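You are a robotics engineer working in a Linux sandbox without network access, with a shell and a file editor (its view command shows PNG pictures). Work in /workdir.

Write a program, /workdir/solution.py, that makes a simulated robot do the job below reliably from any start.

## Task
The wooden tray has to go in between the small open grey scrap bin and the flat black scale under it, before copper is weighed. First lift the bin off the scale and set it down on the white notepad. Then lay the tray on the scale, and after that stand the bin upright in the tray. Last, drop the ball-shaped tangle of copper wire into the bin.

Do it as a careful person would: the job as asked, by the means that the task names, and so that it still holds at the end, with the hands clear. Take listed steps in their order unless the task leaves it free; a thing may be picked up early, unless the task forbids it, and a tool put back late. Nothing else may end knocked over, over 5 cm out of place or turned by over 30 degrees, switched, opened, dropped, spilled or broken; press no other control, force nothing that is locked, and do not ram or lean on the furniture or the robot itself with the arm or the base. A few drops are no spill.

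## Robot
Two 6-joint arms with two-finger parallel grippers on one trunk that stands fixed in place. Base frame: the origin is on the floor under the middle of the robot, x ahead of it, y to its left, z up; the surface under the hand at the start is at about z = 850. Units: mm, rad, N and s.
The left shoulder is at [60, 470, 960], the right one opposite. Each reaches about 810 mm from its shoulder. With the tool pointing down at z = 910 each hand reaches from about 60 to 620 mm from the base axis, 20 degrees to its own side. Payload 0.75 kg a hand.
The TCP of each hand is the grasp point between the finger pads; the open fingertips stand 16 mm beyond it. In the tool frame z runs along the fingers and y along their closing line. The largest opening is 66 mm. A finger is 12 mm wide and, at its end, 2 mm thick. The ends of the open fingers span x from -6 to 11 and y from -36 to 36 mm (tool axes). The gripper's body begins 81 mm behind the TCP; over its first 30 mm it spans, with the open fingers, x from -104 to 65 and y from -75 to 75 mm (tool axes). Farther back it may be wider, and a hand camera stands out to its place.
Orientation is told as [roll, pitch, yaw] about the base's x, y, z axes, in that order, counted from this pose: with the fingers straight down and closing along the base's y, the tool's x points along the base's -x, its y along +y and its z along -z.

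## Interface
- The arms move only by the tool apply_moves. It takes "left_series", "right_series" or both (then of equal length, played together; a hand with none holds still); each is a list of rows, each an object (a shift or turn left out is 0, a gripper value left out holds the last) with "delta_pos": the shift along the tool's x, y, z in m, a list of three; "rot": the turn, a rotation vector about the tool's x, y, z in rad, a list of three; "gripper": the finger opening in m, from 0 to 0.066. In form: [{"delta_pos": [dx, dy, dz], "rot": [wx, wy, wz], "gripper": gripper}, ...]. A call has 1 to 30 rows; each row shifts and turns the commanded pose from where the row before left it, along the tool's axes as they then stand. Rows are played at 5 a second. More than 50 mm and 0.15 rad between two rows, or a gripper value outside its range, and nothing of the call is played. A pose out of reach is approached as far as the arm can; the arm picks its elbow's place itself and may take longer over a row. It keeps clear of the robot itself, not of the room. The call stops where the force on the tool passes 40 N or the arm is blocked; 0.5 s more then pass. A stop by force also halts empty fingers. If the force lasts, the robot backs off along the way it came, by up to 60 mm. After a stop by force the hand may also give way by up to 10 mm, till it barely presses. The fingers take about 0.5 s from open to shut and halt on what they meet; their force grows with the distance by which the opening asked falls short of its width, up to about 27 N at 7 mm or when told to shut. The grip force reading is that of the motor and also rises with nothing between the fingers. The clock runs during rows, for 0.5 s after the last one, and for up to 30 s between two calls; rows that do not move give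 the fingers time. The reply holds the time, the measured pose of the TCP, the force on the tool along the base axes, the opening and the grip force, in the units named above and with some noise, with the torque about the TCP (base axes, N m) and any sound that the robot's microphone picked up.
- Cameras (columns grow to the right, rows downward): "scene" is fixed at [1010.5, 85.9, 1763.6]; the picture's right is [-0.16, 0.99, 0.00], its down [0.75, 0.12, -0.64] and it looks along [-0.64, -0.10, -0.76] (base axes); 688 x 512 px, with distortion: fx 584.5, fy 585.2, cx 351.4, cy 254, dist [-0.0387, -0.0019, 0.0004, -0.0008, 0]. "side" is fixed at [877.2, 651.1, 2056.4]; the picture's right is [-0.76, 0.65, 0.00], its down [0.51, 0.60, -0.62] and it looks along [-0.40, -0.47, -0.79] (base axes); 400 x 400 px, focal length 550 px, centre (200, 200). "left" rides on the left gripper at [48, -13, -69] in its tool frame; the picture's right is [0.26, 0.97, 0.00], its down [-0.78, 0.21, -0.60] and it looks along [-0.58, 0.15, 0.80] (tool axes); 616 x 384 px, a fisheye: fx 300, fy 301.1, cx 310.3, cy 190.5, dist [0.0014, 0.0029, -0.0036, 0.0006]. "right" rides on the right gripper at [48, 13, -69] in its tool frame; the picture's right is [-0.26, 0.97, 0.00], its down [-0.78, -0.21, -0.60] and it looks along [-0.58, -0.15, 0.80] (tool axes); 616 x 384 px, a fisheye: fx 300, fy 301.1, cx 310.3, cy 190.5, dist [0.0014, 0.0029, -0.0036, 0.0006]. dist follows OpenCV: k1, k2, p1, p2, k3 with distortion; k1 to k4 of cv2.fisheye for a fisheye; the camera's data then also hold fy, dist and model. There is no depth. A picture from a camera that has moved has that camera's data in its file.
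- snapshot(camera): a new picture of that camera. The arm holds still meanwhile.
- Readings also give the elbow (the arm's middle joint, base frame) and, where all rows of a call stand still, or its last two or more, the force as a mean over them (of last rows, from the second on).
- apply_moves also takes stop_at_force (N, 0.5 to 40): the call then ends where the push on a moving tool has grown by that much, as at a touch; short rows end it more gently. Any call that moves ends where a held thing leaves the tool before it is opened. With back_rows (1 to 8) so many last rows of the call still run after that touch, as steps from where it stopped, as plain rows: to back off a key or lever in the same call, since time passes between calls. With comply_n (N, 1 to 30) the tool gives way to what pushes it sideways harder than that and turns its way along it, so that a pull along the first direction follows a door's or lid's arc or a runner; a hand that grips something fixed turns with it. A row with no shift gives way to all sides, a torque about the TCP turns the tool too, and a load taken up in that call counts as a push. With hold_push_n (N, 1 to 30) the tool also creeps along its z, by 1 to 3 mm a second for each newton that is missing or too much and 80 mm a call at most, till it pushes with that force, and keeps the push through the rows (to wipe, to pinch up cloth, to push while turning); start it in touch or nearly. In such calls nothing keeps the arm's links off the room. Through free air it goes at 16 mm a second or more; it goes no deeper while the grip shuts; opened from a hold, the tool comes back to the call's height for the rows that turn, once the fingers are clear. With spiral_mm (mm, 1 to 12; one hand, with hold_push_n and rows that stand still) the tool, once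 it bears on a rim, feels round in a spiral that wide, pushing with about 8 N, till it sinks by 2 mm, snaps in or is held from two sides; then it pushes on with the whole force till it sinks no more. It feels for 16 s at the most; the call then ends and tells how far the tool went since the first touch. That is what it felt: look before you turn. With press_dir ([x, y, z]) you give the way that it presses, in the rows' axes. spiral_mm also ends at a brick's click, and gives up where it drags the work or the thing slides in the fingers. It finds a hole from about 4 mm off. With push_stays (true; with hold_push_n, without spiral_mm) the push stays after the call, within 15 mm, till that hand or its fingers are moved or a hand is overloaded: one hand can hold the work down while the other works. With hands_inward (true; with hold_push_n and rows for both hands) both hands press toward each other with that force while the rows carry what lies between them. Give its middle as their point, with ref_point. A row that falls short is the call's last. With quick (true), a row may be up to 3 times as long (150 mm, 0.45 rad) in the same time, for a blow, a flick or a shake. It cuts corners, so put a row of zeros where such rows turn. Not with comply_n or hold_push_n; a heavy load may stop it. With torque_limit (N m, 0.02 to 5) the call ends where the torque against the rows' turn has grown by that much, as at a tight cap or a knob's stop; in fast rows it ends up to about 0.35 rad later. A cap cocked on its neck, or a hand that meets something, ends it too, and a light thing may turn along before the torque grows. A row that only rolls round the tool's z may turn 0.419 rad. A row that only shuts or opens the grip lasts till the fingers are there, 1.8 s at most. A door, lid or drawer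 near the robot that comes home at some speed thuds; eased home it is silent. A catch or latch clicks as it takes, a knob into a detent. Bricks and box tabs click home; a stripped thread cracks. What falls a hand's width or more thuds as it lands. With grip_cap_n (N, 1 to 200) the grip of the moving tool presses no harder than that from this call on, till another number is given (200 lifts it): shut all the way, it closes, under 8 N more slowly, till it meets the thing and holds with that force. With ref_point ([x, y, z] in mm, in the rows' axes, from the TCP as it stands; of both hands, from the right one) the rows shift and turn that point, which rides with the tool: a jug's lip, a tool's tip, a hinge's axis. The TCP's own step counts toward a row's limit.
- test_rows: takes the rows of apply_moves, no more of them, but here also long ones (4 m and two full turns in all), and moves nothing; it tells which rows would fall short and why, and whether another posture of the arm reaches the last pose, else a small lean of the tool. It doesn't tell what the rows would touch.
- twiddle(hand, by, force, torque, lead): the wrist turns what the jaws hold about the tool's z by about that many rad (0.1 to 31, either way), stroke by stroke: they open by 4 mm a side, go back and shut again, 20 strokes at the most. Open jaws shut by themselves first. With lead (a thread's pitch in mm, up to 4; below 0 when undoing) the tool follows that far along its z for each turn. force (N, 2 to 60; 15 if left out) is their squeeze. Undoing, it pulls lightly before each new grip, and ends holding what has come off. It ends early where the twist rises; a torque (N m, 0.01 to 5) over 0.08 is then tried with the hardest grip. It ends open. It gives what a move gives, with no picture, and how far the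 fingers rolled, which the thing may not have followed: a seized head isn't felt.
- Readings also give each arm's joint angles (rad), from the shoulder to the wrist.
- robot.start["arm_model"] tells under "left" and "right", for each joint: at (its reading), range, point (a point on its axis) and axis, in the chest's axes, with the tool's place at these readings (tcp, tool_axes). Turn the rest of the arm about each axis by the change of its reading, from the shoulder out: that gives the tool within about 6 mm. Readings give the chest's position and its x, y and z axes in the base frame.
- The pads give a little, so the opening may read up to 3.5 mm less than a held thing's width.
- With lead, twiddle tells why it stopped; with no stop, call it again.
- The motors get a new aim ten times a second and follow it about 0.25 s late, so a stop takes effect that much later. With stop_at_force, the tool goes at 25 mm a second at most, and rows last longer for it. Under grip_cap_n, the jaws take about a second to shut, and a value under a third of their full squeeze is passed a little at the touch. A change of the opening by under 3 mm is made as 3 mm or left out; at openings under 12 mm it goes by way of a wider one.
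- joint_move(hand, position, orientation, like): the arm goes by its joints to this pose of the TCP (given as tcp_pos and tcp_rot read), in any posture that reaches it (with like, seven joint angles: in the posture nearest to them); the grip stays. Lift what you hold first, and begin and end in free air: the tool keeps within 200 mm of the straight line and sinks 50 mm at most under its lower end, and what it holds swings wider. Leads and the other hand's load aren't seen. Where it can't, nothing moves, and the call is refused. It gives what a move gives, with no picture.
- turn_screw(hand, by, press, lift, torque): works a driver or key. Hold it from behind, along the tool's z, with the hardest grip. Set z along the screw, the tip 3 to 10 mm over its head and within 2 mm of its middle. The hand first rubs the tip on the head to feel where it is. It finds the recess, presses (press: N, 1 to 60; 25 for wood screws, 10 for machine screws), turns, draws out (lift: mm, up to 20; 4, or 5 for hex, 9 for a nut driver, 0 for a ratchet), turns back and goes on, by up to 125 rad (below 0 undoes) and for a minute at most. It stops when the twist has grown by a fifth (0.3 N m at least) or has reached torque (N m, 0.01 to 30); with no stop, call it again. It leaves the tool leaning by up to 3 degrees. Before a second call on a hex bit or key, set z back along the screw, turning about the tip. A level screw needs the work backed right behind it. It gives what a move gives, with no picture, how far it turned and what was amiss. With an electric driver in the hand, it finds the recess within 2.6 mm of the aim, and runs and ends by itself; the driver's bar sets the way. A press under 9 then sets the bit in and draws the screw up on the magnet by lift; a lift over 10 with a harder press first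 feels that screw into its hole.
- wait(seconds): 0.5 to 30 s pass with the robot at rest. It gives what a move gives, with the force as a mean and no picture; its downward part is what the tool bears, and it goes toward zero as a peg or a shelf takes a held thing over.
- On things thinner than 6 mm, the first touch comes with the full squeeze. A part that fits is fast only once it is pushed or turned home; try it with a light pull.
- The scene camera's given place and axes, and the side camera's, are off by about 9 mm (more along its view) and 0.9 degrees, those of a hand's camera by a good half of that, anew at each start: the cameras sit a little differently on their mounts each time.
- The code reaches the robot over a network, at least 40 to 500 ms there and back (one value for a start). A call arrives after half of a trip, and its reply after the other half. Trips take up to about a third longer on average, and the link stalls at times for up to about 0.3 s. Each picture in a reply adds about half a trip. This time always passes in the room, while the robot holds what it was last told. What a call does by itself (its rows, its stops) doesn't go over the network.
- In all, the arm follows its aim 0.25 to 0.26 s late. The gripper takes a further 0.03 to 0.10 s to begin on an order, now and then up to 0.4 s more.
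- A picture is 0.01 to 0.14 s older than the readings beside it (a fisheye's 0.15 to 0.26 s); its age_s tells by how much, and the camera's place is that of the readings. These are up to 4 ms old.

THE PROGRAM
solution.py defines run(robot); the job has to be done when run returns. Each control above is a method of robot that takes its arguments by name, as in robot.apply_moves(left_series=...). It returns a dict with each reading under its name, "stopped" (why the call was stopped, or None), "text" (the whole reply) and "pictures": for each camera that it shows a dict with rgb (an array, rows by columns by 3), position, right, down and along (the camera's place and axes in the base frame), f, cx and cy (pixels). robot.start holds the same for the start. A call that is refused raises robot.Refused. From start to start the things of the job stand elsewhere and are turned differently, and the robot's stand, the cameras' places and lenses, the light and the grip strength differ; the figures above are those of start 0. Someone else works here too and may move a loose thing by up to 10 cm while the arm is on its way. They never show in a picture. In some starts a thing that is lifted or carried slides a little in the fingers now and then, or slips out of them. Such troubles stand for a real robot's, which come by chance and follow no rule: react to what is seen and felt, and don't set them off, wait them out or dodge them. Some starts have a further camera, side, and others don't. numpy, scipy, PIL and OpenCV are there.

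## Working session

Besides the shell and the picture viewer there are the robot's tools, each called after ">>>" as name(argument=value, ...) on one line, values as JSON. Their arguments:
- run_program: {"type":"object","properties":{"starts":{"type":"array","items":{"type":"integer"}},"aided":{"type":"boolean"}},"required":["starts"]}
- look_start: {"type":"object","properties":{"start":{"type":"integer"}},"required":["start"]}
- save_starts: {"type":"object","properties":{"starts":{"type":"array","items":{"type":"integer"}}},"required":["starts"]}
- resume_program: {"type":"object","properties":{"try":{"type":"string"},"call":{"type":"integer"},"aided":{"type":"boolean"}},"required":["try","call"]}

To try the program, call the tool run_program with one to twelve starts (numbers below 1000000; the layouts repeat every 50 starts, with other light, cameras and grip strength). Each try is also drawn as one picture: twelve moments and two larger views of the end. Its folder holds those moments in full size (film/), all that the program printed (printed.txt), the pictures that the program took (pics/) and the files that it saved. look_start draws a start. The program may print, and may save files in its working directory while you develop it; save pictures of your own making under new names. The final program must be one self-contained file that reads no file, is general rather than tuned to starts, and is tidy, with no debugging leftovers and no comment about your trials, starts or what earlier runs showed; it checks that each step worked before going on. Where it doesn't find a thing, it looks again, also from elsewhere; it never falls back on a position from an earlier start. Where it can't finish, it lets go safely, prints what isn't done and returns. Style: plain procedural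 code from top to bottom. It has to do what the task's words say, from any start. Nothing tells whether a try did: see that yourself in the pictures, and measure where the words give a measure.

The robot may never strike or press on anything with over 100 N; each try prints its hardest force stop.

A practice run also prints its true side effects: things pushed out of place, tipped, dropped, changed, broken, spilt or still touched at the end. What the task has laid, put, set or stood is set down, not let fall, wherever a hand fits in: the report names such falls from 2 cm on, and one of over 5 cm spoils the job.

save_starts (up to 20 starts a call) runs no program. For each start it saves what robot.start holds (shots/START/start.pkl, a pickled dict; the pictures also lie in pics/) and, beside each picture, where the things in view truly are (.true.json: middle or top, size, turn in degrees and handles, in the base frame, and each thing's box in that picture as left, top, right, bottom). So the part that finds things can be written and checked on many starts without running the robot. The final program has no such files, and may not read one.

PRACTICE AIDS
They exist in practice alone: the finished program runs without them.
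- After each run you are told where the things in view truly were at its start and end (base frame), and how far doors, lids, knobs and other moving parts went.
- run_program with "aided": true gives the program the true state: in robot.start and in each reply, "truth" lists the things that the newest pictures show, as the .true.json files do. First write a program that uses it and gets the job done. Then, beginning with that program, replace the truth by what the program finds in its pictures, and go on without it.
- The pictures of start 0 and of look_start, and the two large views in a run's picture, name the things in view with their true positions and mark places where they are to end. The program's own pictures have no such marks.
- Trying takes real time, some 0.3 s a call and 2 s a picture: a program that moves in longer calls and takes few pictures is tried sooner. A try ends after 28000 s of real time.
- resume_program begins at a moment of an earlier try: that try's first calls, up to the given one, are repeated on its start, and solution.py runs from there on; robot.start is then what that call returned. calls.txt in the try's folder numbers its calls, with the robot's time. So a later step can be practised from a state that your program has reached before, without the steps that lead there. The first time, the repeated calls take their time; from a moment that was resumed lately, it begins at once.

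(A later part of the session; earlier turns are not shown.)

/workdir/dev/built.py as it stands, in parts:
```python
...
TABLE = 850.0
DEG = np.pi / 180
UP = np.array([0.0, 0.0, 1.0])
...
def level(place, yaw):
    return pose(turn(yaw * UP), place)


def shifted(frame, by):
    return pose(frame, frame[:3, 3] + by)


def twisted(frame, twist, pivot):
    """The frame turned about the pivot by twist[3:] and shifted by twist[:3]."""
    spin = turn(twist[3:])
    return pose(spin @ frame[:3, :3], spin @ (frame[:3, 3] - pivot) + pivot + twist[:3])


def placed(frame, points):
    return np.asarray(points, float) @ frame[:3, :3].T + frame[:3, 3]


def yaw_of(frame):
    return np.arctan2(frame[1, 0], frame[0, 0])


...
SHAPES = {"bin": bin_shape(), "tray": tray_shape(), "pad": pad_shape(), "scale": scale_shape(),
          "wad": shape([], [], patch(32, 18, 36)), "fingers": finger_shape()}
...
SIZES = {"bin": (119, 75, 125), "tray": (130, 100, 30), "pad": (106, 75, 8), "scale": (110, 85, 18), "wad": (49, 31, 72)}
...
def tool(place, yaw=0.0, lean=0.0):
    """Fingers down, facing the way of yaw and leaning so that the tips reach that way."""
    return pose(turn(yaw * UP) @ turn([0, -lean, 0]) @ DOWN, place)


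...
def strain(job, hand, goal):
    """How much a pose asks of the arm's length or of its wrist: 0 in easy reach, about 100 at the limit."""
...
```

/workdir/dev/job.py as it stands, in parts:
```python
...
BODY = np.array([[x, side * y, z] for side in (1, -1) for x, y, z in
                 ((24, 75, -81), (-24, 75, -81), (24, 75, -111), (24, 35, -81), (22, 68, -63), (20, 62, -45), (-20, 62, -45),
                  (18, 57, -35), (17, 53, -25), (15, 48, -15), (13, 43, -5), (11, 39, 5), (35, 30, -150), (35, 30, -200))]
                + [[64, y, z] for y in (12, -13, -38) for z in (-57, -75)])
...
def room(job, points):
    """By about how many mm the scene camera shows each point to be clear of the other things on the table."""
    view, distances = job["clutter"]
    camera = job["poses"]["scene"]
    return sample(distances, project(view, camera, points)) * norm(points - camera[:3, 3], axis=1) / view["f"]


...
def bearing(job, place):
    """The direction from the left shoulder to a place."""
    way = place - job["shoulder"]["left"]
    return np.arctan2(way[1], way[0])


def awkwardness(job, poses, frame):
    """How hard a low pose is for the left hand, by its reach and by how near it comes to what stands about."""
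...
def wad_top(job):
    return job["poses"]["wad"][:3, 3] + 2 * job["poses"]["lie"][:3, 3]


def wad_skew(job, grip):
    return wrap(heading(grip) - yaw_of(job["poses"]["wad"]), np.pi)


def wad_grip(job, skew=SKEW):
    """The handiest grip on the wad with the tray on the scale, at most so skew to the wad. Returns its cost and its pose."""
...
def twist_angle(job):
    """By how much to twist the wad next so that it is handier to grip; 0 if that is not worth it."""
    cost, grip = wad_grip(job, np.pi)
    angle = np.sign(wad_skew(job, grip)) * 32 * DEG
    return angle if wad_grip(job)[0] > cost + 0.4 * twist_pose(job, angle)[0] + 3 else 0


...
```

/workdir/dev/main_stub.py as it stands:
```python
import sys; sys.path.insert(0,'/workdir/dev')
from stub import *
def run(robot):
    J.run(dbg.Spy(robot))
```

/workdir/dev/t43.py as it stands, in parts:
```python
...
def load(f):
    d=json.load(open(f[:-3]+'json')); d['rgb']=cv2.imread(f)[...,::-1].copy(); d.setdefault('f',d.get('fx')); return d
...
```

>>> run_program(starts=[241,291,341,391,442,414,404,416,437,417,426,432], aided=false)

```text
start 241: the program ran to its end; ended at 424 s after 314 calls; force stops 1, the hardest at 40 N; side effects: none; picture: runs/064_start241/film.png
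truly, at the start (base frame, mm): parts bin middle [460.0, 90.0, 931.0], turned 90.0 degrees; notepad middle [417.0, -131.0, 854.0], turned -108.0 degrees; wooden tray middle [399.0, 413.0, 865.0], turned -82.0 degrees; kitchen scale pan top [458.0, 90.0, 868.0], turned -90.0 degrees; wooden tray top [399.0, 413.0, 858.0], turned -82.0 degrees; tangled copper wad middle [654.0, 144.0, 886.0], turned 1.0 degrees; parts bin top [460.0, 90.0, 873.0], turned 90.0 degrees; kitchen scale middle [440.0, 90.0, 859.0], turned -90.0 degrees; steel rule middle [624.0, -414.0, 851.0], turned 122.0 degrees
truly, at the end (base frame, mm): parts bin middle [467.0, 89.0, 938.0], turned -179.0 degrees; notepad middle [417.0, -131.0, 854.0], turned -108.0 degrees; wooden tray middle [469.0, 90.0, 883.0], turned -90.0 degrees; kitchen scale pan top [458.0, 90.0, 868.0], turned -90.0 degrees; wooden tray top [469.0, 90.0, 876.0], turned -90.0 degrees; tangled copper wad middle [448.0, 130.0, 910.0], turned -111.0 degrees; parts bin top [467.0, 89.0, 880.0], turned -179.0 degrees; kitchen scale middle [440.0, 90.0, 859.0], turned -90.0 degrees; kitchen scale tare button middle [354.0, 35.0, 869.0], slid to -0.0 (shut 0.0, open 2.0); copper wire hank middle [622.0, 390.0, 858.0], turned 42.0 degrees; varnish tin lid middle [600.0, -160.0, 857.0], turned 90.0 degrees; steel rule middle [624.0, -414.0, 851.0], turned 122.0 degrees
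truly, parts that move: kitchen scale tare button slides from 0 (shut) to 2 (open) mm: -0 at the start, -0 to -0 on the way, -0 at the end; small red pliers handle turns from 0 (shut) to 32 (open) degrees: 0 at the start, 0 to 0 on the way, 0 at the end
The job is done.

start 291: the program ran to its end; ended at 525 s after 336 calls; force stops 2, the hardest at 40 N; side effects: none; picture: runs/064_start291/film.png
truly, at the start (base frame, mm): parts bin middle [460.0, 90.0, 931.0], turned 90.0 degrees; notepad middle [417.0, -131.0, 854.0], turned -108.0 degrees; wooden tray middle [399.0, 413.0, 865.0], turned -82.0 degrees; kitchen scale pan top [458.0, 90.0, 868.0], turned -90.0 degrees; wooden tray top [399.0, 413.0, 858.0], turned -82.0 degrees; tangled copper wad middle [654.0, 144.0, 886.0], turned 1.0 degrees; parts bin top [460.0, 90.0, 873.0], turned 90.0 degrees; kitchen scale middle [440.0, 90.0, 859.0], turned -90.0 degrees; steel rule middle [624.0, -414.0, 851.0], turned 122.0 degrees
truly, at the end (base frame, mm): parts bin middle [467.0, 89.0, 938.0], turned 180.0 degrees; notepad middle [417.0, -131.0, 854.0], turned -108.0 degrees; wooden tray middle [468.0, 92.0, 883.0], turned -90.0 degrees; kitchen scale pan top [458.0, 90.0, 868.0], turned -90.0 degrees; wooden tray top [468.0, 92.0, 876.0], turned -90.0 degrees; tangled copper wad middle [438.0, 162.0, 929.0], turned 52.0 degrees; parts bin top [467.0, 89.0, 880.0], turned 180.0 degrees; kitchen scale middle [440.0, 90.0, 859.0], turned -90.0 degrees; kitchen scale tare button middle [354.0, 35.0, 869.0], slid to -0.0 (shut 0.0, open 2.0); copper wire hank middle [622.0, 390.0, 858.0], turned 42.0 degrees; varnish tin lid middle [600.0, -160.0, 857.0], turned 90.0 degrees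; steel rule middle [624.0, -414.0, 851.0], turned 122.0 degrees
truly, parts that move: kitchen scale tare button slides from 0 (shut) to 2 (open) mm: -0 at the start, -0 to -0 on the way, -0 at the end; small red pliers handle turns from 0 (shut) to 32 (open) degrees: 0 at the start, 0 to 0 on the way, 0 at the end
The job is done.

start 341: the program ran to its end; ended at 450 s after 282 calls; force stops 1, the hardest at 40 N; side effects: none; picture: runs/064_start341/film.png
truly, at the start (base frame, mm): parts bin middle [460.0, 90.0, 931.0], turned 90.0 degrees; notepad middle [417.0, -131.0, 854.0], turned -108.0 degrees; wooden tray middle [399.0, 413.0, 865.0], turned -82.0 degrees; kitchen scale pan top [458.0, 90.0, 868.0], turned -90.0 degrees; wooden tray top [399.0, 413.0, 858.0], turned -82.0 degrees; tangled copper wad middle [654.0, 144.0, 886.0], turned 1.0 degrees; parts bin top [460.0, 90.0, 873.0], turned 90.0 degrees; kitchen scale middle [440.0, 90.0, 859.0], turned -90.0 degrees; steel rule middle [624.0, -414.0, 851.0], turned 122.0 degrees
truly, at the end (base frame, mm): parts bin middle [462.0, 91.0, 938.0], turned -179.0 degrees; notepad middle [417.0, -131.0, 854.0], turned -108.0 degrees; wooden tray middle [466.0, 91.0, 883.0], turned -90.0 degrees; tangled copper wad middle [459.0, 145.0, 916.0], turned 18.0 degrees; kitchen scale middle [440.0, 90.0, 859.0], turned -90.0 degrees; kitchen scale tare button middle [354.0, 35.0, 869.0], slid to -0.0 (shut 0.0, open 2.0)
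truly, parts that move: kitchen scale tare button slides from 0 (shut) to 2 (open) mm: 1.1 at the start, -0 to 1.2 on the way, -0 at the end; small red pliers handle turns from 0 (shut) to 32 (open) degrees: 0 at the start, 0 to 0 on the way, 0 at the end
The job is done.

start 391: the program ran to its end; ended at 393 s after 271 calls; force stops 0; side effects: none; picture: runs/064_start391/film.png
truly, at the start (base frame, mm): parts bin middle [460.0, 90.0, 931.0], turned 90.0 degrees; notepad middle [417.0, -131.0, 854.0], turned -108.0 degrees; wooden tray middle [399.0, 413.0, 865.0], turned -82.0 degrees; kitchen scale pan top [458.0, 90.0, 868.0], turned -90.0 degrees; wooden tray top [399.0, 413.0, 858.0], turned -82.0 degrees; tangled copper wad middle [654.0, 144.0, 886.0], turned 1.0 degrees; parts bin top [460.0, 90.0, 873.0], turned 90.0 degrees; kitchen scale middle [440.0, 90.0, 859.0], turned -90.0 degrees; steel rule middle [624.0, -414.0, 851.0], turned 122.0 degrees
truly, at the end (base frame, mm): parts bin middle [464.0, 87.0, 938.0], turned 179.0 degrees; notepad middle [417.0, -131.0, 854.0], turned -108.0 degrees; wooden tray middle [465.0, 91.0, 883.0], turned -90.0 degrees; kitchen scale pan top [458.0, 90.0, 868.0], turned -90.0 degrees; wooden tray top [465.0, 91.0, 876.0], turned -90.0 degrees; tangled copper wad middle [442.0, 126.0, 916.0], turned -20.0 degrees; parts bin top [464.0, 87.0, 880.0], turned 179.0 degrees; kitchen scale middle [440.0, 90.0, 859.0], turned -90.0 degrees; kitchen scale tare button middle [354.0, 35.0, 869.0], slid to -0.0 (shut 0.0, open 2.0); copper wire hank middle [622.0, 390.0, 858.0], turned 42.0 degrees; varnish tin lid middle [600.0, -160.0, 857.0], turned 90.0 degrees
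truly, parts that move: kitchen scale tare button slides from 0 (shut) to 2 (open) mm: -0 at the start, -0 to -0 on the way, -0 at the end; small red pliers handle turns from 0 (shut) to 32 (open) degrees: 0 at the start, 0 to 0 on the way, 0 at the end
The job is done.

start 442: the program ran to its end; ended at 463 s after 311 calls; force stops 0; side effects: none; picture: runs/064_start442/film.png
truly, at the start (base frame, mm): parts bin middle [460.0, -10.0, 931.0], turned 90.0 degrees; notepad middle [365.0, -228.0, 854.0], turned -95.0 degrees; wooden tray middle [406.0, 263.0, 865.0], turned 95.0 degrees; kitchen scale pan top [458.0, -10.0, 868.0], turned -90.0 degrees; wooden tray top [406.0, 263.0, 858.0], turned 95.0 degrees; tangled copper wad middle [650.0, 67.0, 886.0], turned -9.0 degrees; parts bin top [460.0, -10.0, 873.0], turned 90.0 degrees; kitchen scale middle [440.0, -10.0, 859.0], turned -90.0 degrees; steel rule middle [624.0, -514.0, 851.0], turned 122.0 degrees
truly, at the end (base frame, mm): parts bin middle [467.0, -9.0, 938.0], turned 179.0 degrees; notepad middle [365.0, -228.0, 854.0], turned -95.0 degrees; wooden tray middle [467.0, -9.0, 883.0], turned 89.0 degrees; tangled copper wad middle [482.0, 26.0, 916.0], turned 41.0 degrees; kitchen scale tare button middle [354.0, -65.0, 869.0], slid to -0.0 (shut 0.0, open 2.0); varnish tin lid middle [600.0, -260.0, 857.0], turned 90.0 degrees; copper wire hank middle [622.0, 290.0, 858.0], turned 42.0 degrees; kitchen scale middle [440.0, -10.0, 859.0], turned -90.0 degrees; green scrap carton middle [674.0, 354.0, 915.0], turned 51.0 degrees
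truly, parts that move: kitchen scale tare button slides from 0 (shut) to 2 (open) mm: -0 at the start, -0 to -0 on the way, -0 at the end; small red pliers handle turns from 0 (shut) to 32 (open) degrees: 0 at the start, 0 to 0 on the way, 0 at the end
The job is done.

start 414: the program ran to its end; ended at 417 s after 300 calls; force stops 0; side effects: none; picture: runs/064_start414/film.png
truly, at the start (base frame, mm): parts bin middle [460.0, -60.0, 931.0], turned 90.0 degrees; notepad middle [365.0, -306.0, 854.0], turned 114.0 degrees; wooden tray middle [367.0, 246.0, 865.0], turned 73.0 degrees; kitchen scale pan top [458.0, -60.0, 868.0], turned -90.0 degrees; wooden tray top [367.0, 246.0, 858.0], turned 73.0 degrees; tangled copper wad middle [629.0, 76.0, 886.0], turned 102.0 degrees; parts bin top [460.0, -60.0, 873.0], turned 90.0 degrees; kitchen scale middle [440.0, -60.0, 859.0], turned -90.0 degrees
truly, at the end (base frame, mm): parts bin middle [472.0, -67.0, 938.0], turned -179.0 degrees; notepad middle [365.0, -306.0, 854.0], turned 114.0 degrees; wooden tray middle [468.0, -67.0, 883.0], turned 90.0 degrees; tangled copper wad middle [510.0, -114.0, 929.0], turned 14.0 degrees; kitchen scale tare button middle [354.0, -115.0, 869.0], slid to -0.0 (shut 0.0, open 2.0); kitchen scale middle [440.0, -60.0, 859.0], turned -90.0 degrees; varnish tin lid middle [600.0, -310.0, 857.0], turned 90.0 degrees; copper wire hank middle [622.0, 240.0, 858.0], turned 42.0 degrees; green scrap carton middle [674.0, 304.0, 915.0], turned 51.0 degrees
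truly, parts that move: kitchen scale tare button slides from 0 (shut) to 2 (open) mm: -0 at the start, -0 to -0 on the way, -0 at the end; small red pliers handle turns from 0 (shut) to 32 (open) degrees: 0 at the start, 0 to 0 on the way, 0 at the end
The job is done.

start 404: the program ran to its end; ended at 498 s after 357 calls; force stops 0; side effects: none; picture: runs/064_start404/film.png
truly, at the start (base frame, mm): parts bin middle [460.0, -10.0, 931.0], turned 90.0 degrees; notepad middle [397.0, -291.0, 854.0], turned 179.0 degrees; wooden tray middle [383.0, 255.0, 865.0], turned -175.0 degrees; kitchen scale pan top [458.0, -10.0, 868.0], turned -90.0 degrees; wooden tray top [383.0, 255.0, 858.0], turned -175.0 degrees; tangled copper wad middle [649.0, 138.0, 886.0], turned 6.0 degrees; parts bin top [460.0, -10.0, 873.0], turned 90.0 degrees; kitchen scale middle [440.0, -10.0, 859.0], turned -90.0 degrees; steel rule middle [624.0, -514.0, 851.0], turned 122.0 degrees
truly, at the end (base frame, mm): parts bin middle [469.0, -10.0, 938.0], turned -180.0 degrees; notepad middle [397.0, -291.0, 854.0], turned 178.0 degrees; wooden tray middle [470.0, -9.0, 883.0], turned 90.0 degrees; tangled copper wad middle [494.0, 29.0, 910.0], turned -105.0 degrees; kitchen scale tare button middle [354.0, -65.0, 869.0], slid to -0.0 (shut 0.0, open 2.0); varnish tin lid middle [600.0, -260.0, 857.0], turned 90.0 degrees; kitchen scale middle [440.0, -10.0, 859.0], turned -90.0 degrees; copper wire hank middle [622.0, 290.0, 858.0], turned 42.0 degrees; green scrap carton middle [674.0, 354.0, 915.0], turned 51.0 degrees
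truly, parts that move: kitchen scale tare button slides from 0 (shut) to 2 (open) mm: -0 at the start, -0 to -0 on the way, -0 at the end; small red pliers handle turns from 0 (shut) to 32 (open) degrees: 0 at the start, 0 to 0 on the way, 0 at the end
Trouble: the right arm stopped in row 6 (right hand): the held thing left the tool; the commanded pose is now the measured one
The job is done.

start 416: the program ran to its end; ended at 442 s after 306 calls; force stops 0; side effects: none; picture: runs/064_start416/film.png
truly, at the start (base frame, mm): parts bin middle [510.0, 40.0, 931.0], turned 90.0 degrees; notepad middle [406.0, -212.0, 854.0], turned 85.0 degrees; wooden tray middle [430.0, 331.0, 865.0], turned 109.0 degrees; kitchen scale pan top [508.0, 40.0, 868.0], turned -90.0 degrees; wooden tray top [430.0, 331.0, 858.0], turned 109.0 degrees; tangled copper wad middle [697.0, 158.0, 886.0], turned 174.0 degrees; parts bin top [510.0, 40.0, 873.0], turned 90.0 degrees; kitchen scale middle [490.0, 40.0, 859.0], turned -90.0 degrees
truly, at the end (base frame, mm): parts bin middle [511.0, 20.0, 938.0], turned -178.0 degrees; notepad middle [406.0, -212.0, 854.0], turned 85.0 degrees; wooden tray middle [517.0, 20.0, 883.0], turned 90.0 degrees; kitchen scale pan top [508.0, 40.0, 868.0], turned -90.0 degrees; wooden tray top [517.0, 20.0, 876.0], turned 90.0 degrees; tangled copper wad middle [497.0, 38.0, 910.0], turned -110.0 degrees; parts bin top [511.0, 20.0, 880.0], turned -178.0 degrees; kitchen scale tare button middle [404.0, -15.0, 869.0], slid to -0.0 (shut 0.0, open 2.0); kitchen scale middle [490.0, 40.0, 859.0], turned -90.0 degrees
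truly, parts that move: kitchen scale tare button slides from 0 (shut) to 2 (open) mm: -0 at the start, -0 to -0 on the way, -0 at the end; varnish brush bristles turns from -40 (shut) to 40 (open) degrees: 0.1 at the start, 0.1 to 0.1 on the way, 0.1 at the end; small red pliers handle turns from 0 (shut) to 32 (open) degrees: 0 at the start, 0 to 0 on the way, 0 at the end
The job is done.

start 437: the program ran to its end; ended at 605 s after 367 calls; force stops 1, the hardest at 40 N; side effects: none; picture: runs/064_start437/film.png
truly, at the start (base frame, mm): parts bin middle [510.0, -60.0, 931.0], turned 90.0 degrees; notepad middle [434.0, -301.0, 854.0], turned -7.0 degrees; wooden tray middle [449.0, 236.0, 865.0], turned -85.0 degrees; kitchen scale pan top [508.0, -60.0, 868.0], turned -90.0 degrees; wooden tray top [449.0, 236.0, 858.0], turned -85.0 degrees; tangled copper wad middle [653.0, 86.0, 886.0], turned 174.0 degrees; parts bin top [510.0, -60.0, 873.0], turned 90.0 degrees; kitchen scale middle [490.0, -60.0, 859.0], turned -90.0 degrees
truly, at the end (base frame, mm): parts bin middle [515.0, -80.0, 938.0], turned -179.0 degrees; notepad middle [434.0, -301.0, 854.0], turned -7.0 degrees; wooden tray middle [515.0, -79.0, 883.0], turned -89.0 degrees; kitchen scale pan top [508.0, -60.0, 868.0], turned -90.0 degrees; wooden tray top [515.0, -79.0, 876.0], turned -89.0 degrees; tangled copper wad middle [522.0, -39.0, 916.0], turned 45.0 degrees; parts bin top [515.0, -80.0, 880.0], turned -179.0 degrees; kitchen scale tare button middle [404.0, -115.0, 869.0], slid to -0.0 (shut 0.0, open 2.0); kitchen scale middle [490.0, -60.0, 859.0], turned -90.0 degrees
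truly, parts that move: kitchen scale tare button slides from 0 (shut) to 2 (open) mm: -0 at the start, -0 to -0 on the way, -0 at the end; small red pliers handle turns from 0 (shut) to 32 (open) degrees: 0 at the start, 0 to 0 on the way, 0 at the end
Trouble: the wad lies out of reach
Trouble: the wad lies out of reach
Trouble: the wad lies out of reach
Trouble: the fingers do not get down round the wad
The job is done.

start 417: the program ran to its end; ended at 456 s after 315 calls; force stops 0; side effects: none; picture: runs/064_start417/film.png
truly, at the start (base frame, mm): parts bin middle [460.0, -10.0, 931.0], turned 90.0 degrees; notepad middle [386.0, -282.0, 854.0], turned -110.0 degrees; wooden tray middle [373.0, 300.0, 865.0], turned -109.0 degrees; kitchen scale pan top [458.0, -10.0, 868.0], turned -90.0 degrees; wooden tray top [373.0, 300.0, 858.0], turned -109.0 degrees; tangled copper wad middle [646.0, 65.0, 886.0], turned 172.0 degrees; parts bin top [460.0, -10.0, 873.0], turned 90.0 degrees; kitchen scale middle [440.0, -10.0, 859.0], turned -90.0 degrees; steel rule middle [624.0, -514.0, 851.0], turned 122.0 degrees
truly, at the end (base frame, mm): parts bin middle [463.0, -5.0, 938.0], turned -178.0 degrees; notepad middle [386.0, -282.0, 854.0], turned -110.0 degrees; wooden tray middle [468.0, -8.0, 883.0], turned -90.0 degrees; tangled copper wad middle [486.0, 18.0, 916.0], turned -138.0 degrees; kitchen scale tare button middle [354.0, -65.0, 869.0], slid to -0.0 (shut 0.0, open 2.0); varnish tin lid middle [600.0, -260.0, 857.0], turned 90.0 degrees; copper wire hank middle [622.0, 290.0, 858.0], turned 42.0 degrees; kitchen scale middle [440.0, -10.0, 859.0], turned -90.0 degrees
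truly, parts that move: kitchen scale tare button slides from 0 (shut) to 2 (open) mm: -0 at the start, -0 to -0 on the way, -0 at the end; small red pliers handle turns from 0 (shut) to 32 (open) degrees: 0 at the start, 0 to 0 on the way, 0 at the end
The job is done.

start 426: the program ran to its end; ended at 526 s after 337 calls; force stops 0; side effects: none; picture: runs/064_start426/film.png
truly, at the start (base frame, mm): parts bin middle [510.0, 40.0, 931.0], turned 90.0 degrees; notepad middle [377.0, -249.0, 854.0], turned -174.0 degrees; wooden tray middle [442.0, 313.0, 865.0], turned -84.0 degrees; kitchen scale pan top [508.0, 40.0, 868.0], turned -90.0 degrees; wooden tray top [442.0, 313.0, 858.0], turned -84.0 degrees; tangled copper wad middle [684.0, 158.0, 886.0], turned 170.0 degrees; parts bin top [510.0, 40.0, 873.0], turned 90.0 degrees; kitchen scale middle [490.0, 40.0, 859.0], turned -90.0 degrees
truly, at the end (base frame, mm): parts bin middle [513.0, 25.0, 938.0], turned -179.0 degrees; notepad middle [377.0, -249.0, 854.0], turned -174.0 degrees; wooden tray middle [516.0, 24.0, 883.0], turned -90.0 degrees; kitchen scale pan top [508.0, 40.0, 868.0], turned -90.0 degrees; wooden tray top [516.0, 24.0, 876.0], turned -90.0 degrees; tangled copper wad middle [488.0, 94.0, 929.0], turned -96.0 degrees; parts bin top [513.0, 25.0, 880.0], turned -179.0 degrees; kitchen scale tare button middle [404.0, -15.0, 869.0], slid to -0.0 (shut 0.0, open 2.0); kitchen scale middle [490.0, 40.0, 859.0], turned -90.0 degrees
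truly, parts that move: kitchen scale tare button slides from 0 (shut) to 2 (open) mm: -0 at the start, -0 to -0 on the way, -0 at the end; small red pliers handle turns from 0 (shut) to 32 (open) degrees: 0 at the start, 0 to 0 on the way, 0 at the end
The job is done.

start 432: the program ran to its end; ended at 564 s after 341 calls; force stops 0; side effects: none; picture: runs/064_start432/film.png
truly, at the start (base frame, mm): parts bin middle [510.0, 40.0, 931.0], turned 90.0 degrees; notepad middle [472.0, -187.0, 854.0], turned -180.0 degrees; wooden tray middle [414.0, 313.0, 865.0], turned -178.0 degrees; kitchen scale pan top [508.0, 40.0, 868.0], turned -90.0 degrees; wooden tray top [414.0, 313.0, 858.0], turned -178.0 degrees; tangled copper wad middle [691.0, 169.0, 886.0], turned -22.0 degrees; parts bin top [510.0, 40.0, 873.0], turned 90.0 degrees; kitchen scale middle [490.0, 40.0, 859.0], turned -90.0 degrees
truly, at the end (base frame, mm): parts bin middle [510.0, 26.0, 938.0], turned 180.0 degrees; notepad middle [472.0, -187.0, 854.0], turned -180.0 degrees; wooden tray middle [514.0, 27.0, 883.0], turned 89.0 degrees; tangled copper wad middle [524.0, 54.0, 916.0], turned -121.0 degrees; kitchen scale tare button middle [404.0, -15.0, 869.0], slid to -0.0 (shut 0.0, open 2.0); kitchen scale middle [490.0, 40.0, 859.0], turned -90.0 degrees
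truly, parts that move: kitchen scale tare button slides from 0 (shut) to 2 (open) mm: -0 at the start, -0 to -0 on the way, -0 at the end; small red pliers handle turns from 0 (shut) to 32 (open) degrees: 0 at the start, 0 to 0 on the way, 0 at the end
The job is done.
```

View /workdir/runs/064_start437/film.png

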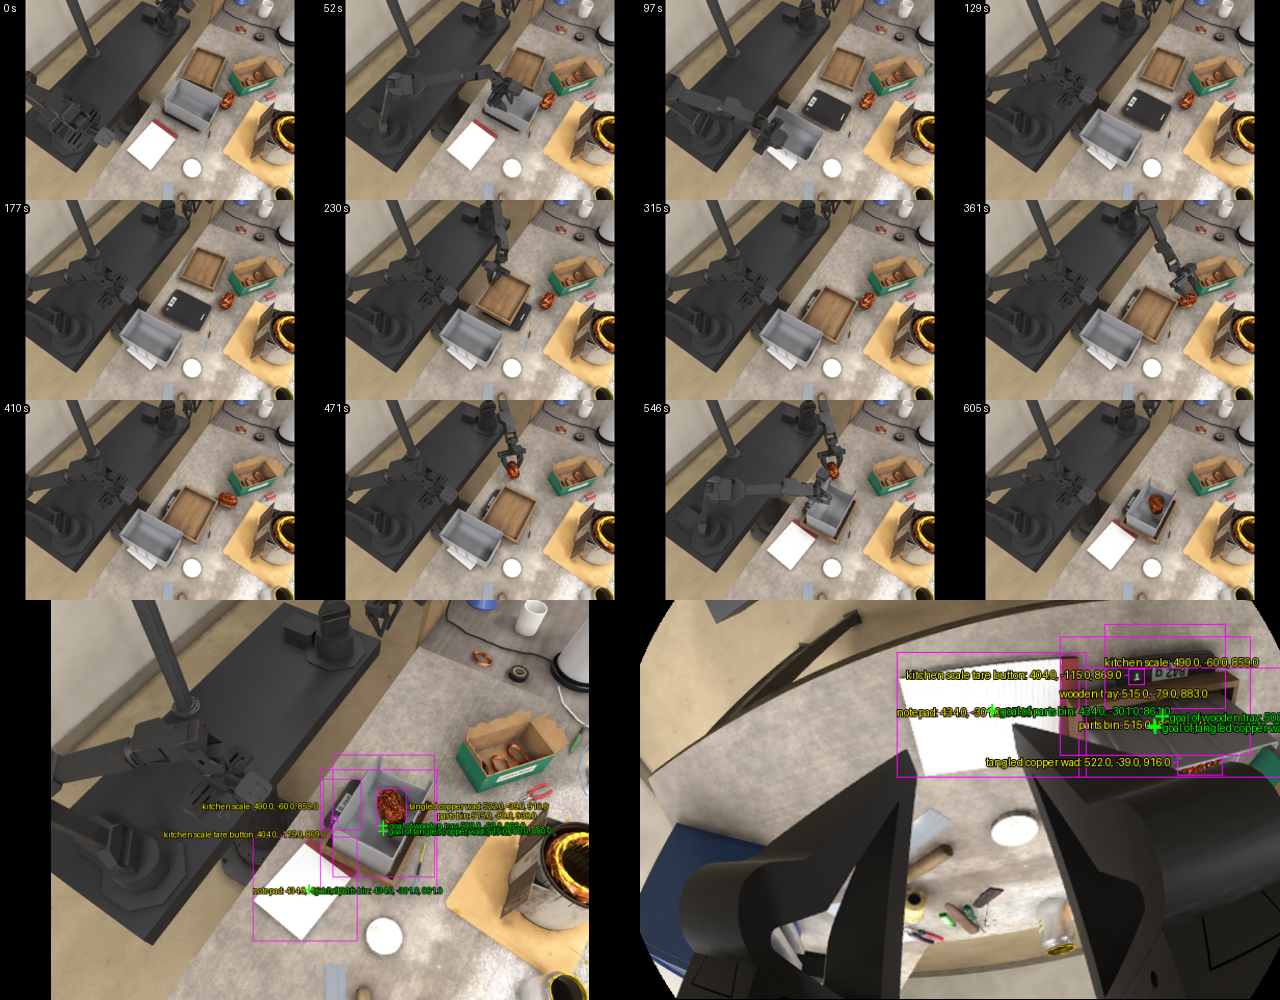

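```bash
cd /workdir; ls runs/064_start437/pics | grep png | tr '\n' ' ' | sed 's/.png//g'
```

```text
000_left 000_right 000_scene 000_side 007_scene 008_side 012_left 016_right 019_scene 020_side 028_scene 029_side 030_right 044_scene 045_side 046_right 049_scene 050_side 051_right 057_scene 058_side 059_right 068_scene 069_side 070_right 072_scene 073_side 074_right 085_scene 086_side 087_right 099_scene 100_side 104_scene 105_side 109_scene 110_side 114_scene 115_side 118_scene 119_side 127_scene 128_side 129_left 143_scene 144_side 145_left 147_scene 148_side 149_left 159_scene 160_side 161_left 166_scene 167_side 168_left 176_scene 177_side 178_left 190_scene 191_side 200_scene 201_side 202_left 220_scene 221_side 231_scene 232_side 233_left 245_scene 246_side 250_scene 251_side 252_left 269_scene 270_side 280_scene 281_side 290_scene 291_side 292_left 315_scene 316_side 321_scene 322_side 323_right 334_scene 335_side 336_right 341_scene 342_side 343_right 351_scene 352_side 353_right 363_scene 364_side 365_right 375_scene 376_side 382_scene 383_side 398_scene 399_side 
```

```bash
cd /workdir; cp dev/main_stub.py solution.py; cat dev/wplan.py | head -50; cat dev/t50.py | head -40
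```

```text
import sys; sys.path.insert(0,'/workdir/dev')
import json,glob
from carton import *
from job import *
CP=np.vstack([np.linspace(a,b,25) for a,b in carton_edges()])
def layout(s):
    T={}
    for f in glob.glob(f'/workdir/shots/{s}/pics/*.true.json'):
        d=json.load(open(f))
        for t in (d if isinstance(d,list) else d.get('things',d)):
            if 'centre' in t: T[t['name']]=t
    P={}
    for n,k,off in (('wad','tangled copper wad',90),('scale','kitchen scale',90),('tray','wooden tray',0),('pad','notepad',90),('bin','parts bin',-90)):
        P[n]=level([*T[k]['centre'][:2],868 if n=='bin' else 850],(T[k]['yaw']+off)*DEG)
    P['lie']=LIES[0]
    return dict(poses=P,grips={},error={h:np.eye(4) for h in HANDS},shoulder={'left':np.array([60,470,960.]),'right':np.array([60,-470,960.])})
def clear(g,pts):
    q=placed(inv(g),pts); best=1e9
    for b in BOXES:
        b=np.array(b,float); d=np.abs(q-b.mean(1))-(b[:,1]-b[:,0])/2
        best=min(best,(norm(np.maximum(d,0),axis=1)+np.minimum(d.max(1),0)).min())
    return best
def length(job,g,h='left'): return norm(g[:3,3]-200*g[:3,2]-job['shoulder'][h])
if __name__=='__main__':
  for s in range(40):
    job=layout(s); P=job['poses']; w=P['wad']; pts=placed(P['scale']@CF,CP)
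    az=np.arctan2(w[1,3]-470,w[0,3]-60); lam=az+wrap(yaw_of(w)-az,np.pi)
    opts=[]
    for d in range(-40,41,5):
        for L in range(0,46,5):
            for a in (0,10):
                g=tool([*w[:2,3],892],lam+d*DEG,L*DEG,a*DEG)
                c=clear(g,pts); st=strain(job,'left',shifted(g,20*UP))
                opts.append((st+2*max(0,15-c)+0.3*abs(d)+0.3*L+a*.5,d,L,a,round(c),round(length(job,g)),round(np.degrees(lam)+d)))
    print(s,'mis %.0f'%np.degrees(lam-az),min(opts)[1:],end=' | ' if s%2==0 else '\n')
"""true-ish 3D clearance of the hand from the carton in the logged low poses"""
import sys,pickle,glob,re,numpy as np
from job import *
np.set_printoptions(precision=0,suppress=True,linewidth=200)
CF=level([234,364,0],51*DEG)
def gap3(job,pts):
    q=placed(inv(job['poses']['scale']@CF),pts); b=np.column_stack([np.abs(q[:,:2])-[122,70],q[:,2]-125]); d=norm(np.maximum(b,0),axis=1)+np.minimum(b.max(1),0); return d.min(),d.argmin(),q[d.argmin()]
out=[]
for f in sorted(sum([glob.glob(f'/workdir/runs/{p}_*/dbg.txt') for p in sys.argv[1:]],[])):
    if '043' in f: continue
    task=None; job=None; best={}; moved=''
    for l in open(f):
        m=re.match(r'> (bin_to_pad|tray_to_scale|bin_to_tray|take_wad|turn_wad|drop_wad)',l)
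        if m: task=m[1]
        if l.startswith('* moved green'): moved+=task+l[26:].strip()
        m=re.match(r'  snap (\d+) scene.* left',l)
        if m and task in('turn_wad','take_wad'): job=pickle.load(open(f.replace('dbg.txt','look%03d.pkl'%int(m[1])),'rb'))['job']
        m=re.match(r'  #(\d+) t\S+ l n\d+ \[(.*?)\] \[(.*?)\]',l)
        if m and job and task in('turn_wad','take_wad'):
            T=corrected(job,'left',pose(Rotation.from_euler('xyz',np.array(m[3].split(),float)*DEG).as_matrix()@DOWN,np.array(m[2].split(),float)))
            g=gap3(job,placed(T,BODY))
            if task not in best or g[0]<best[task][0][0]: best[task]=(g,m[1],T)
    for t,(g,n,T) in best.items():
        if g[0]<22 or t in moved: print(f[14:-8],t,'#'+n,'gap %.0f'%g[0],BODY[g[1]],g[2],T[:3,3],'%.0f'%(heading(T)/DEG),moved)
```

>>> run_program(starts=[437], aided=true)

```text
start 437: the program ran to its end; ended at 620 s after 379 calls; force stops 3, the hardest at 40 N; side effects: none; picture: runs/065_start437/film.png
truly, at the start (base frame, mm): parts bin middle [510.0, -60.0, 931.0], turned 90.0 degrees; notepad middle [434.0, -301.0, 854.0], turned -7.0 degrees; wooden tray middle [449.0, 236.0, 865.0], turned -85.0 degrees; kitchen scale pan top [508.0, -60.0, 868.0], turned -90.0 degrees; wooden tray top [449.0, 236.0, 858.0], turned -85.0 degrees; tangled copper wad middle [653.0, 86.0, 886.0], turned 174.0 degrees; parts bin top [510.0, -60.0, 873.0], turned 90.0 degrees; kitchen scale middle [490.0, -60.0, 859.0], turned -90.0 degrees
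truly, at the end (base frame, mm): parts bin middle [512.0, -82.0, 938.0], turned 180.0 degrees; notepad middle [434.0, -301.0, 854.0], turned -7.0 degrees; wooden tray middle [516.0, -79.0, 883.0], turned -90.0 degrees; kitchen scale pan top [508.0, -60.0, 868.0], turned -90.0 degrees; wooden tray top [516.0, -79.0, 876.0], turned -90.0 degrees; tangled copper wad middle [508.0, -153.0, 914.0], turned -114.0 degrees; parts bin top [512.0, -82.0, 880.0], turned 180.0 degrees; kitchen scale tare button middle [404.0, -115.0, 869.0], slid to -0.0 (shut 0.0, open 2.0); kitchen scale middle [490.0, -60.0, 859.0], turned -90.0 degrees
truly, parts that move: kitchen scale tare button slides from 0 (shut) to 2 (open) mm: -0 at the start, -0 to -0 on the way, -0 at the end; small red pliers handle turns from 0 (shut) to 32 (open) degrees: 0 at the start, 0 to 0 on the way, 0 at the end
Trouble: the wad lies out of reach
Trouble: the wad lies out of reach
Trouble: the wad lies out of reach
Trouble: the fingers do not get down round the wad
The job is done.
```

```bash
cd /workdir; grep -n '^[>!] \(turn_wad\|take_wad\|tray_to\|bin_to\)\|< hand left' runs/065_start437/dbg.txt | cut -c1-120; cat > dev/t54.py <<'E'
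import sys,pickle,glob,numpy as np
sys.path.insert(0,'/workdir/dev')
from job import *
import job as J
np.set_printoptions(precision=0,suppress=True,linewidth=200)
d='/workdir/runs/%s/'%sys.argv[1]
L=pickle.load(open(d+'look%03d.pkl'%int(sys.argv[2]),'rb')); job=L['job']
poses=job['poses']; print({k:(v[:3,3],round(yaw_of(v)/DEG)) for k,v in poses.items() if k in SHAPES})
angle=twist_angle(job); print('angle',angle/DEG, 'grip',wad_grip(job)[0],wad_grip(job,np.pi)[0])
top = wad_top(job) - 2 * UP
def parts(frame):
    points = placed(frame, BODY); return [strain(job,'left',shifted(frame,15*UP)),room(job, points[points[:, 2] < TABLE + 130]).min()]+[(np.abs(placed(inv(poses[n]), points)) - SIZES[n]).max(1).min() for n in('bin','tray')]
for angle in (32*DEG,-32*DEG):
  o=[]
  for aside, lean in product(range(-60, 61, 5), range(20, 61, 5)):
    start = level(top, bearing(job, top) + aside * DEG) @ tool([-7 * np.sin(lean * DEG), 0, 0], 0, lean * DEG)
    across = np.sign(angle) * wad_skew(job, start) % np.pi
    end=twisted(start, [0, 0, 0, 0, 0, angle], top)
    o.append((round(max(awkwardness(job, poses, f) for f in (start,end))+ 0.15 * lean + 100 * max(0, 38 * DEG - across, across - 110 * DEG)),aside,lean,round(across/DEG),np.array(parts(start)),np.array(parts(end))))
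  print(angle/DEG)
  for x in sorted(o,key=lambda x:x[0])[:5]: print(x)
view,dist=job['clutter']; im=view['rgb'].copy(); im[dist<0]=im[dist<0]//2+np.uint8([127,0,127])
cv2.imwrite('/workdir/dev/a.jpg',im[...,::-1])
E
grep -n -m3 -B2 '> turn_wad' runs/065_start437/dbg.txt | cut -c1-100; grep 'snap' runs/065_start437/dbg.txt | sed -n 12,20p
```

```text
16:< hand left True [-11.4  -0.1   1.6] [-2.1 -0.1 -0.8] by [-11.4  -0.1   1.6]
30:> bin_to_pad
113:> turn_wad
117:! turn_wad Trouble('the wad lies out of reach')
126:> turn_wad
130:! turn_wad Trouble('the wad lies out of reach')
139:> turn_wad
143:! turn_wad Trouble('the wad lies out of reach')
152:> tray_to_scale
166:< hand left True [-6.3  5.6  3.5] [-1.4 -0.9  1.5] by [ 0.2  4.8 -1. ]
241:> take_wad
254:< hand left True [-4.7 12.7  6.6] [-1.8 -1.2  1.4] by [ 2.4  5.8 -0.7]
264:! take_wad Trouble('the fingers do not get down round the wad')
284:> turn_wad
296:< hand left True [-7.4  7.3 -2.6] [ 0.5  0.3 -0.7] by [ 0.5 -3.2 -0.2]
316:< hand left True [-7.7  7.2 -2.3] [ 0.4  0.4 -1.1] by [-0.2 -0.1  0.2]
357:> take_wad
369:< hand left True [-8.6  6.7 -1. ] [0.5 0.1 0.7] by [-0.4 -0.5  0.2]
400:> bin_to_tray
111-< update True  | tray [440.4 240.9 865. ] y96.0 t0.0 (e [0.1 0.2 0.1] 0 T0)
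112-< update True  | wad [645.7  93.5 886. ] y83.6 t0.0 (e [-0.3  0.6  0.1] -1 T0)
113:> turn_wad
--
124-< update True  | tray [440.4 241.  865. ] y96.0 t0.0 (e [0.  0.3 0.1] 0 T0)
125-< update True  | wad [645.6  93.4 886. ] y83.7 t0.0 (e [-0.3  0.5  0.1] -1 T0)
126:> turn_wad
--
137-< update True  | tray [440.4 241.  865. ] y96.0 t0.0 (e [0.  0.2 0.1] 0 T0)
138-< update True  | wad [645.7  93.5 886. ] y83.5 t0.0 (e [-0.3  0.6  0.1] -1 T0)
139:> turn_wad
  snap 84 scene side
  snap 88 scene side
  snap 92 scene side
  snap 95 scene side
  snap 104 scene side left
  snap 118 scene side left
  snap 122 scene side left
  snap 133 scene side left
  snap 141 scene side left
```

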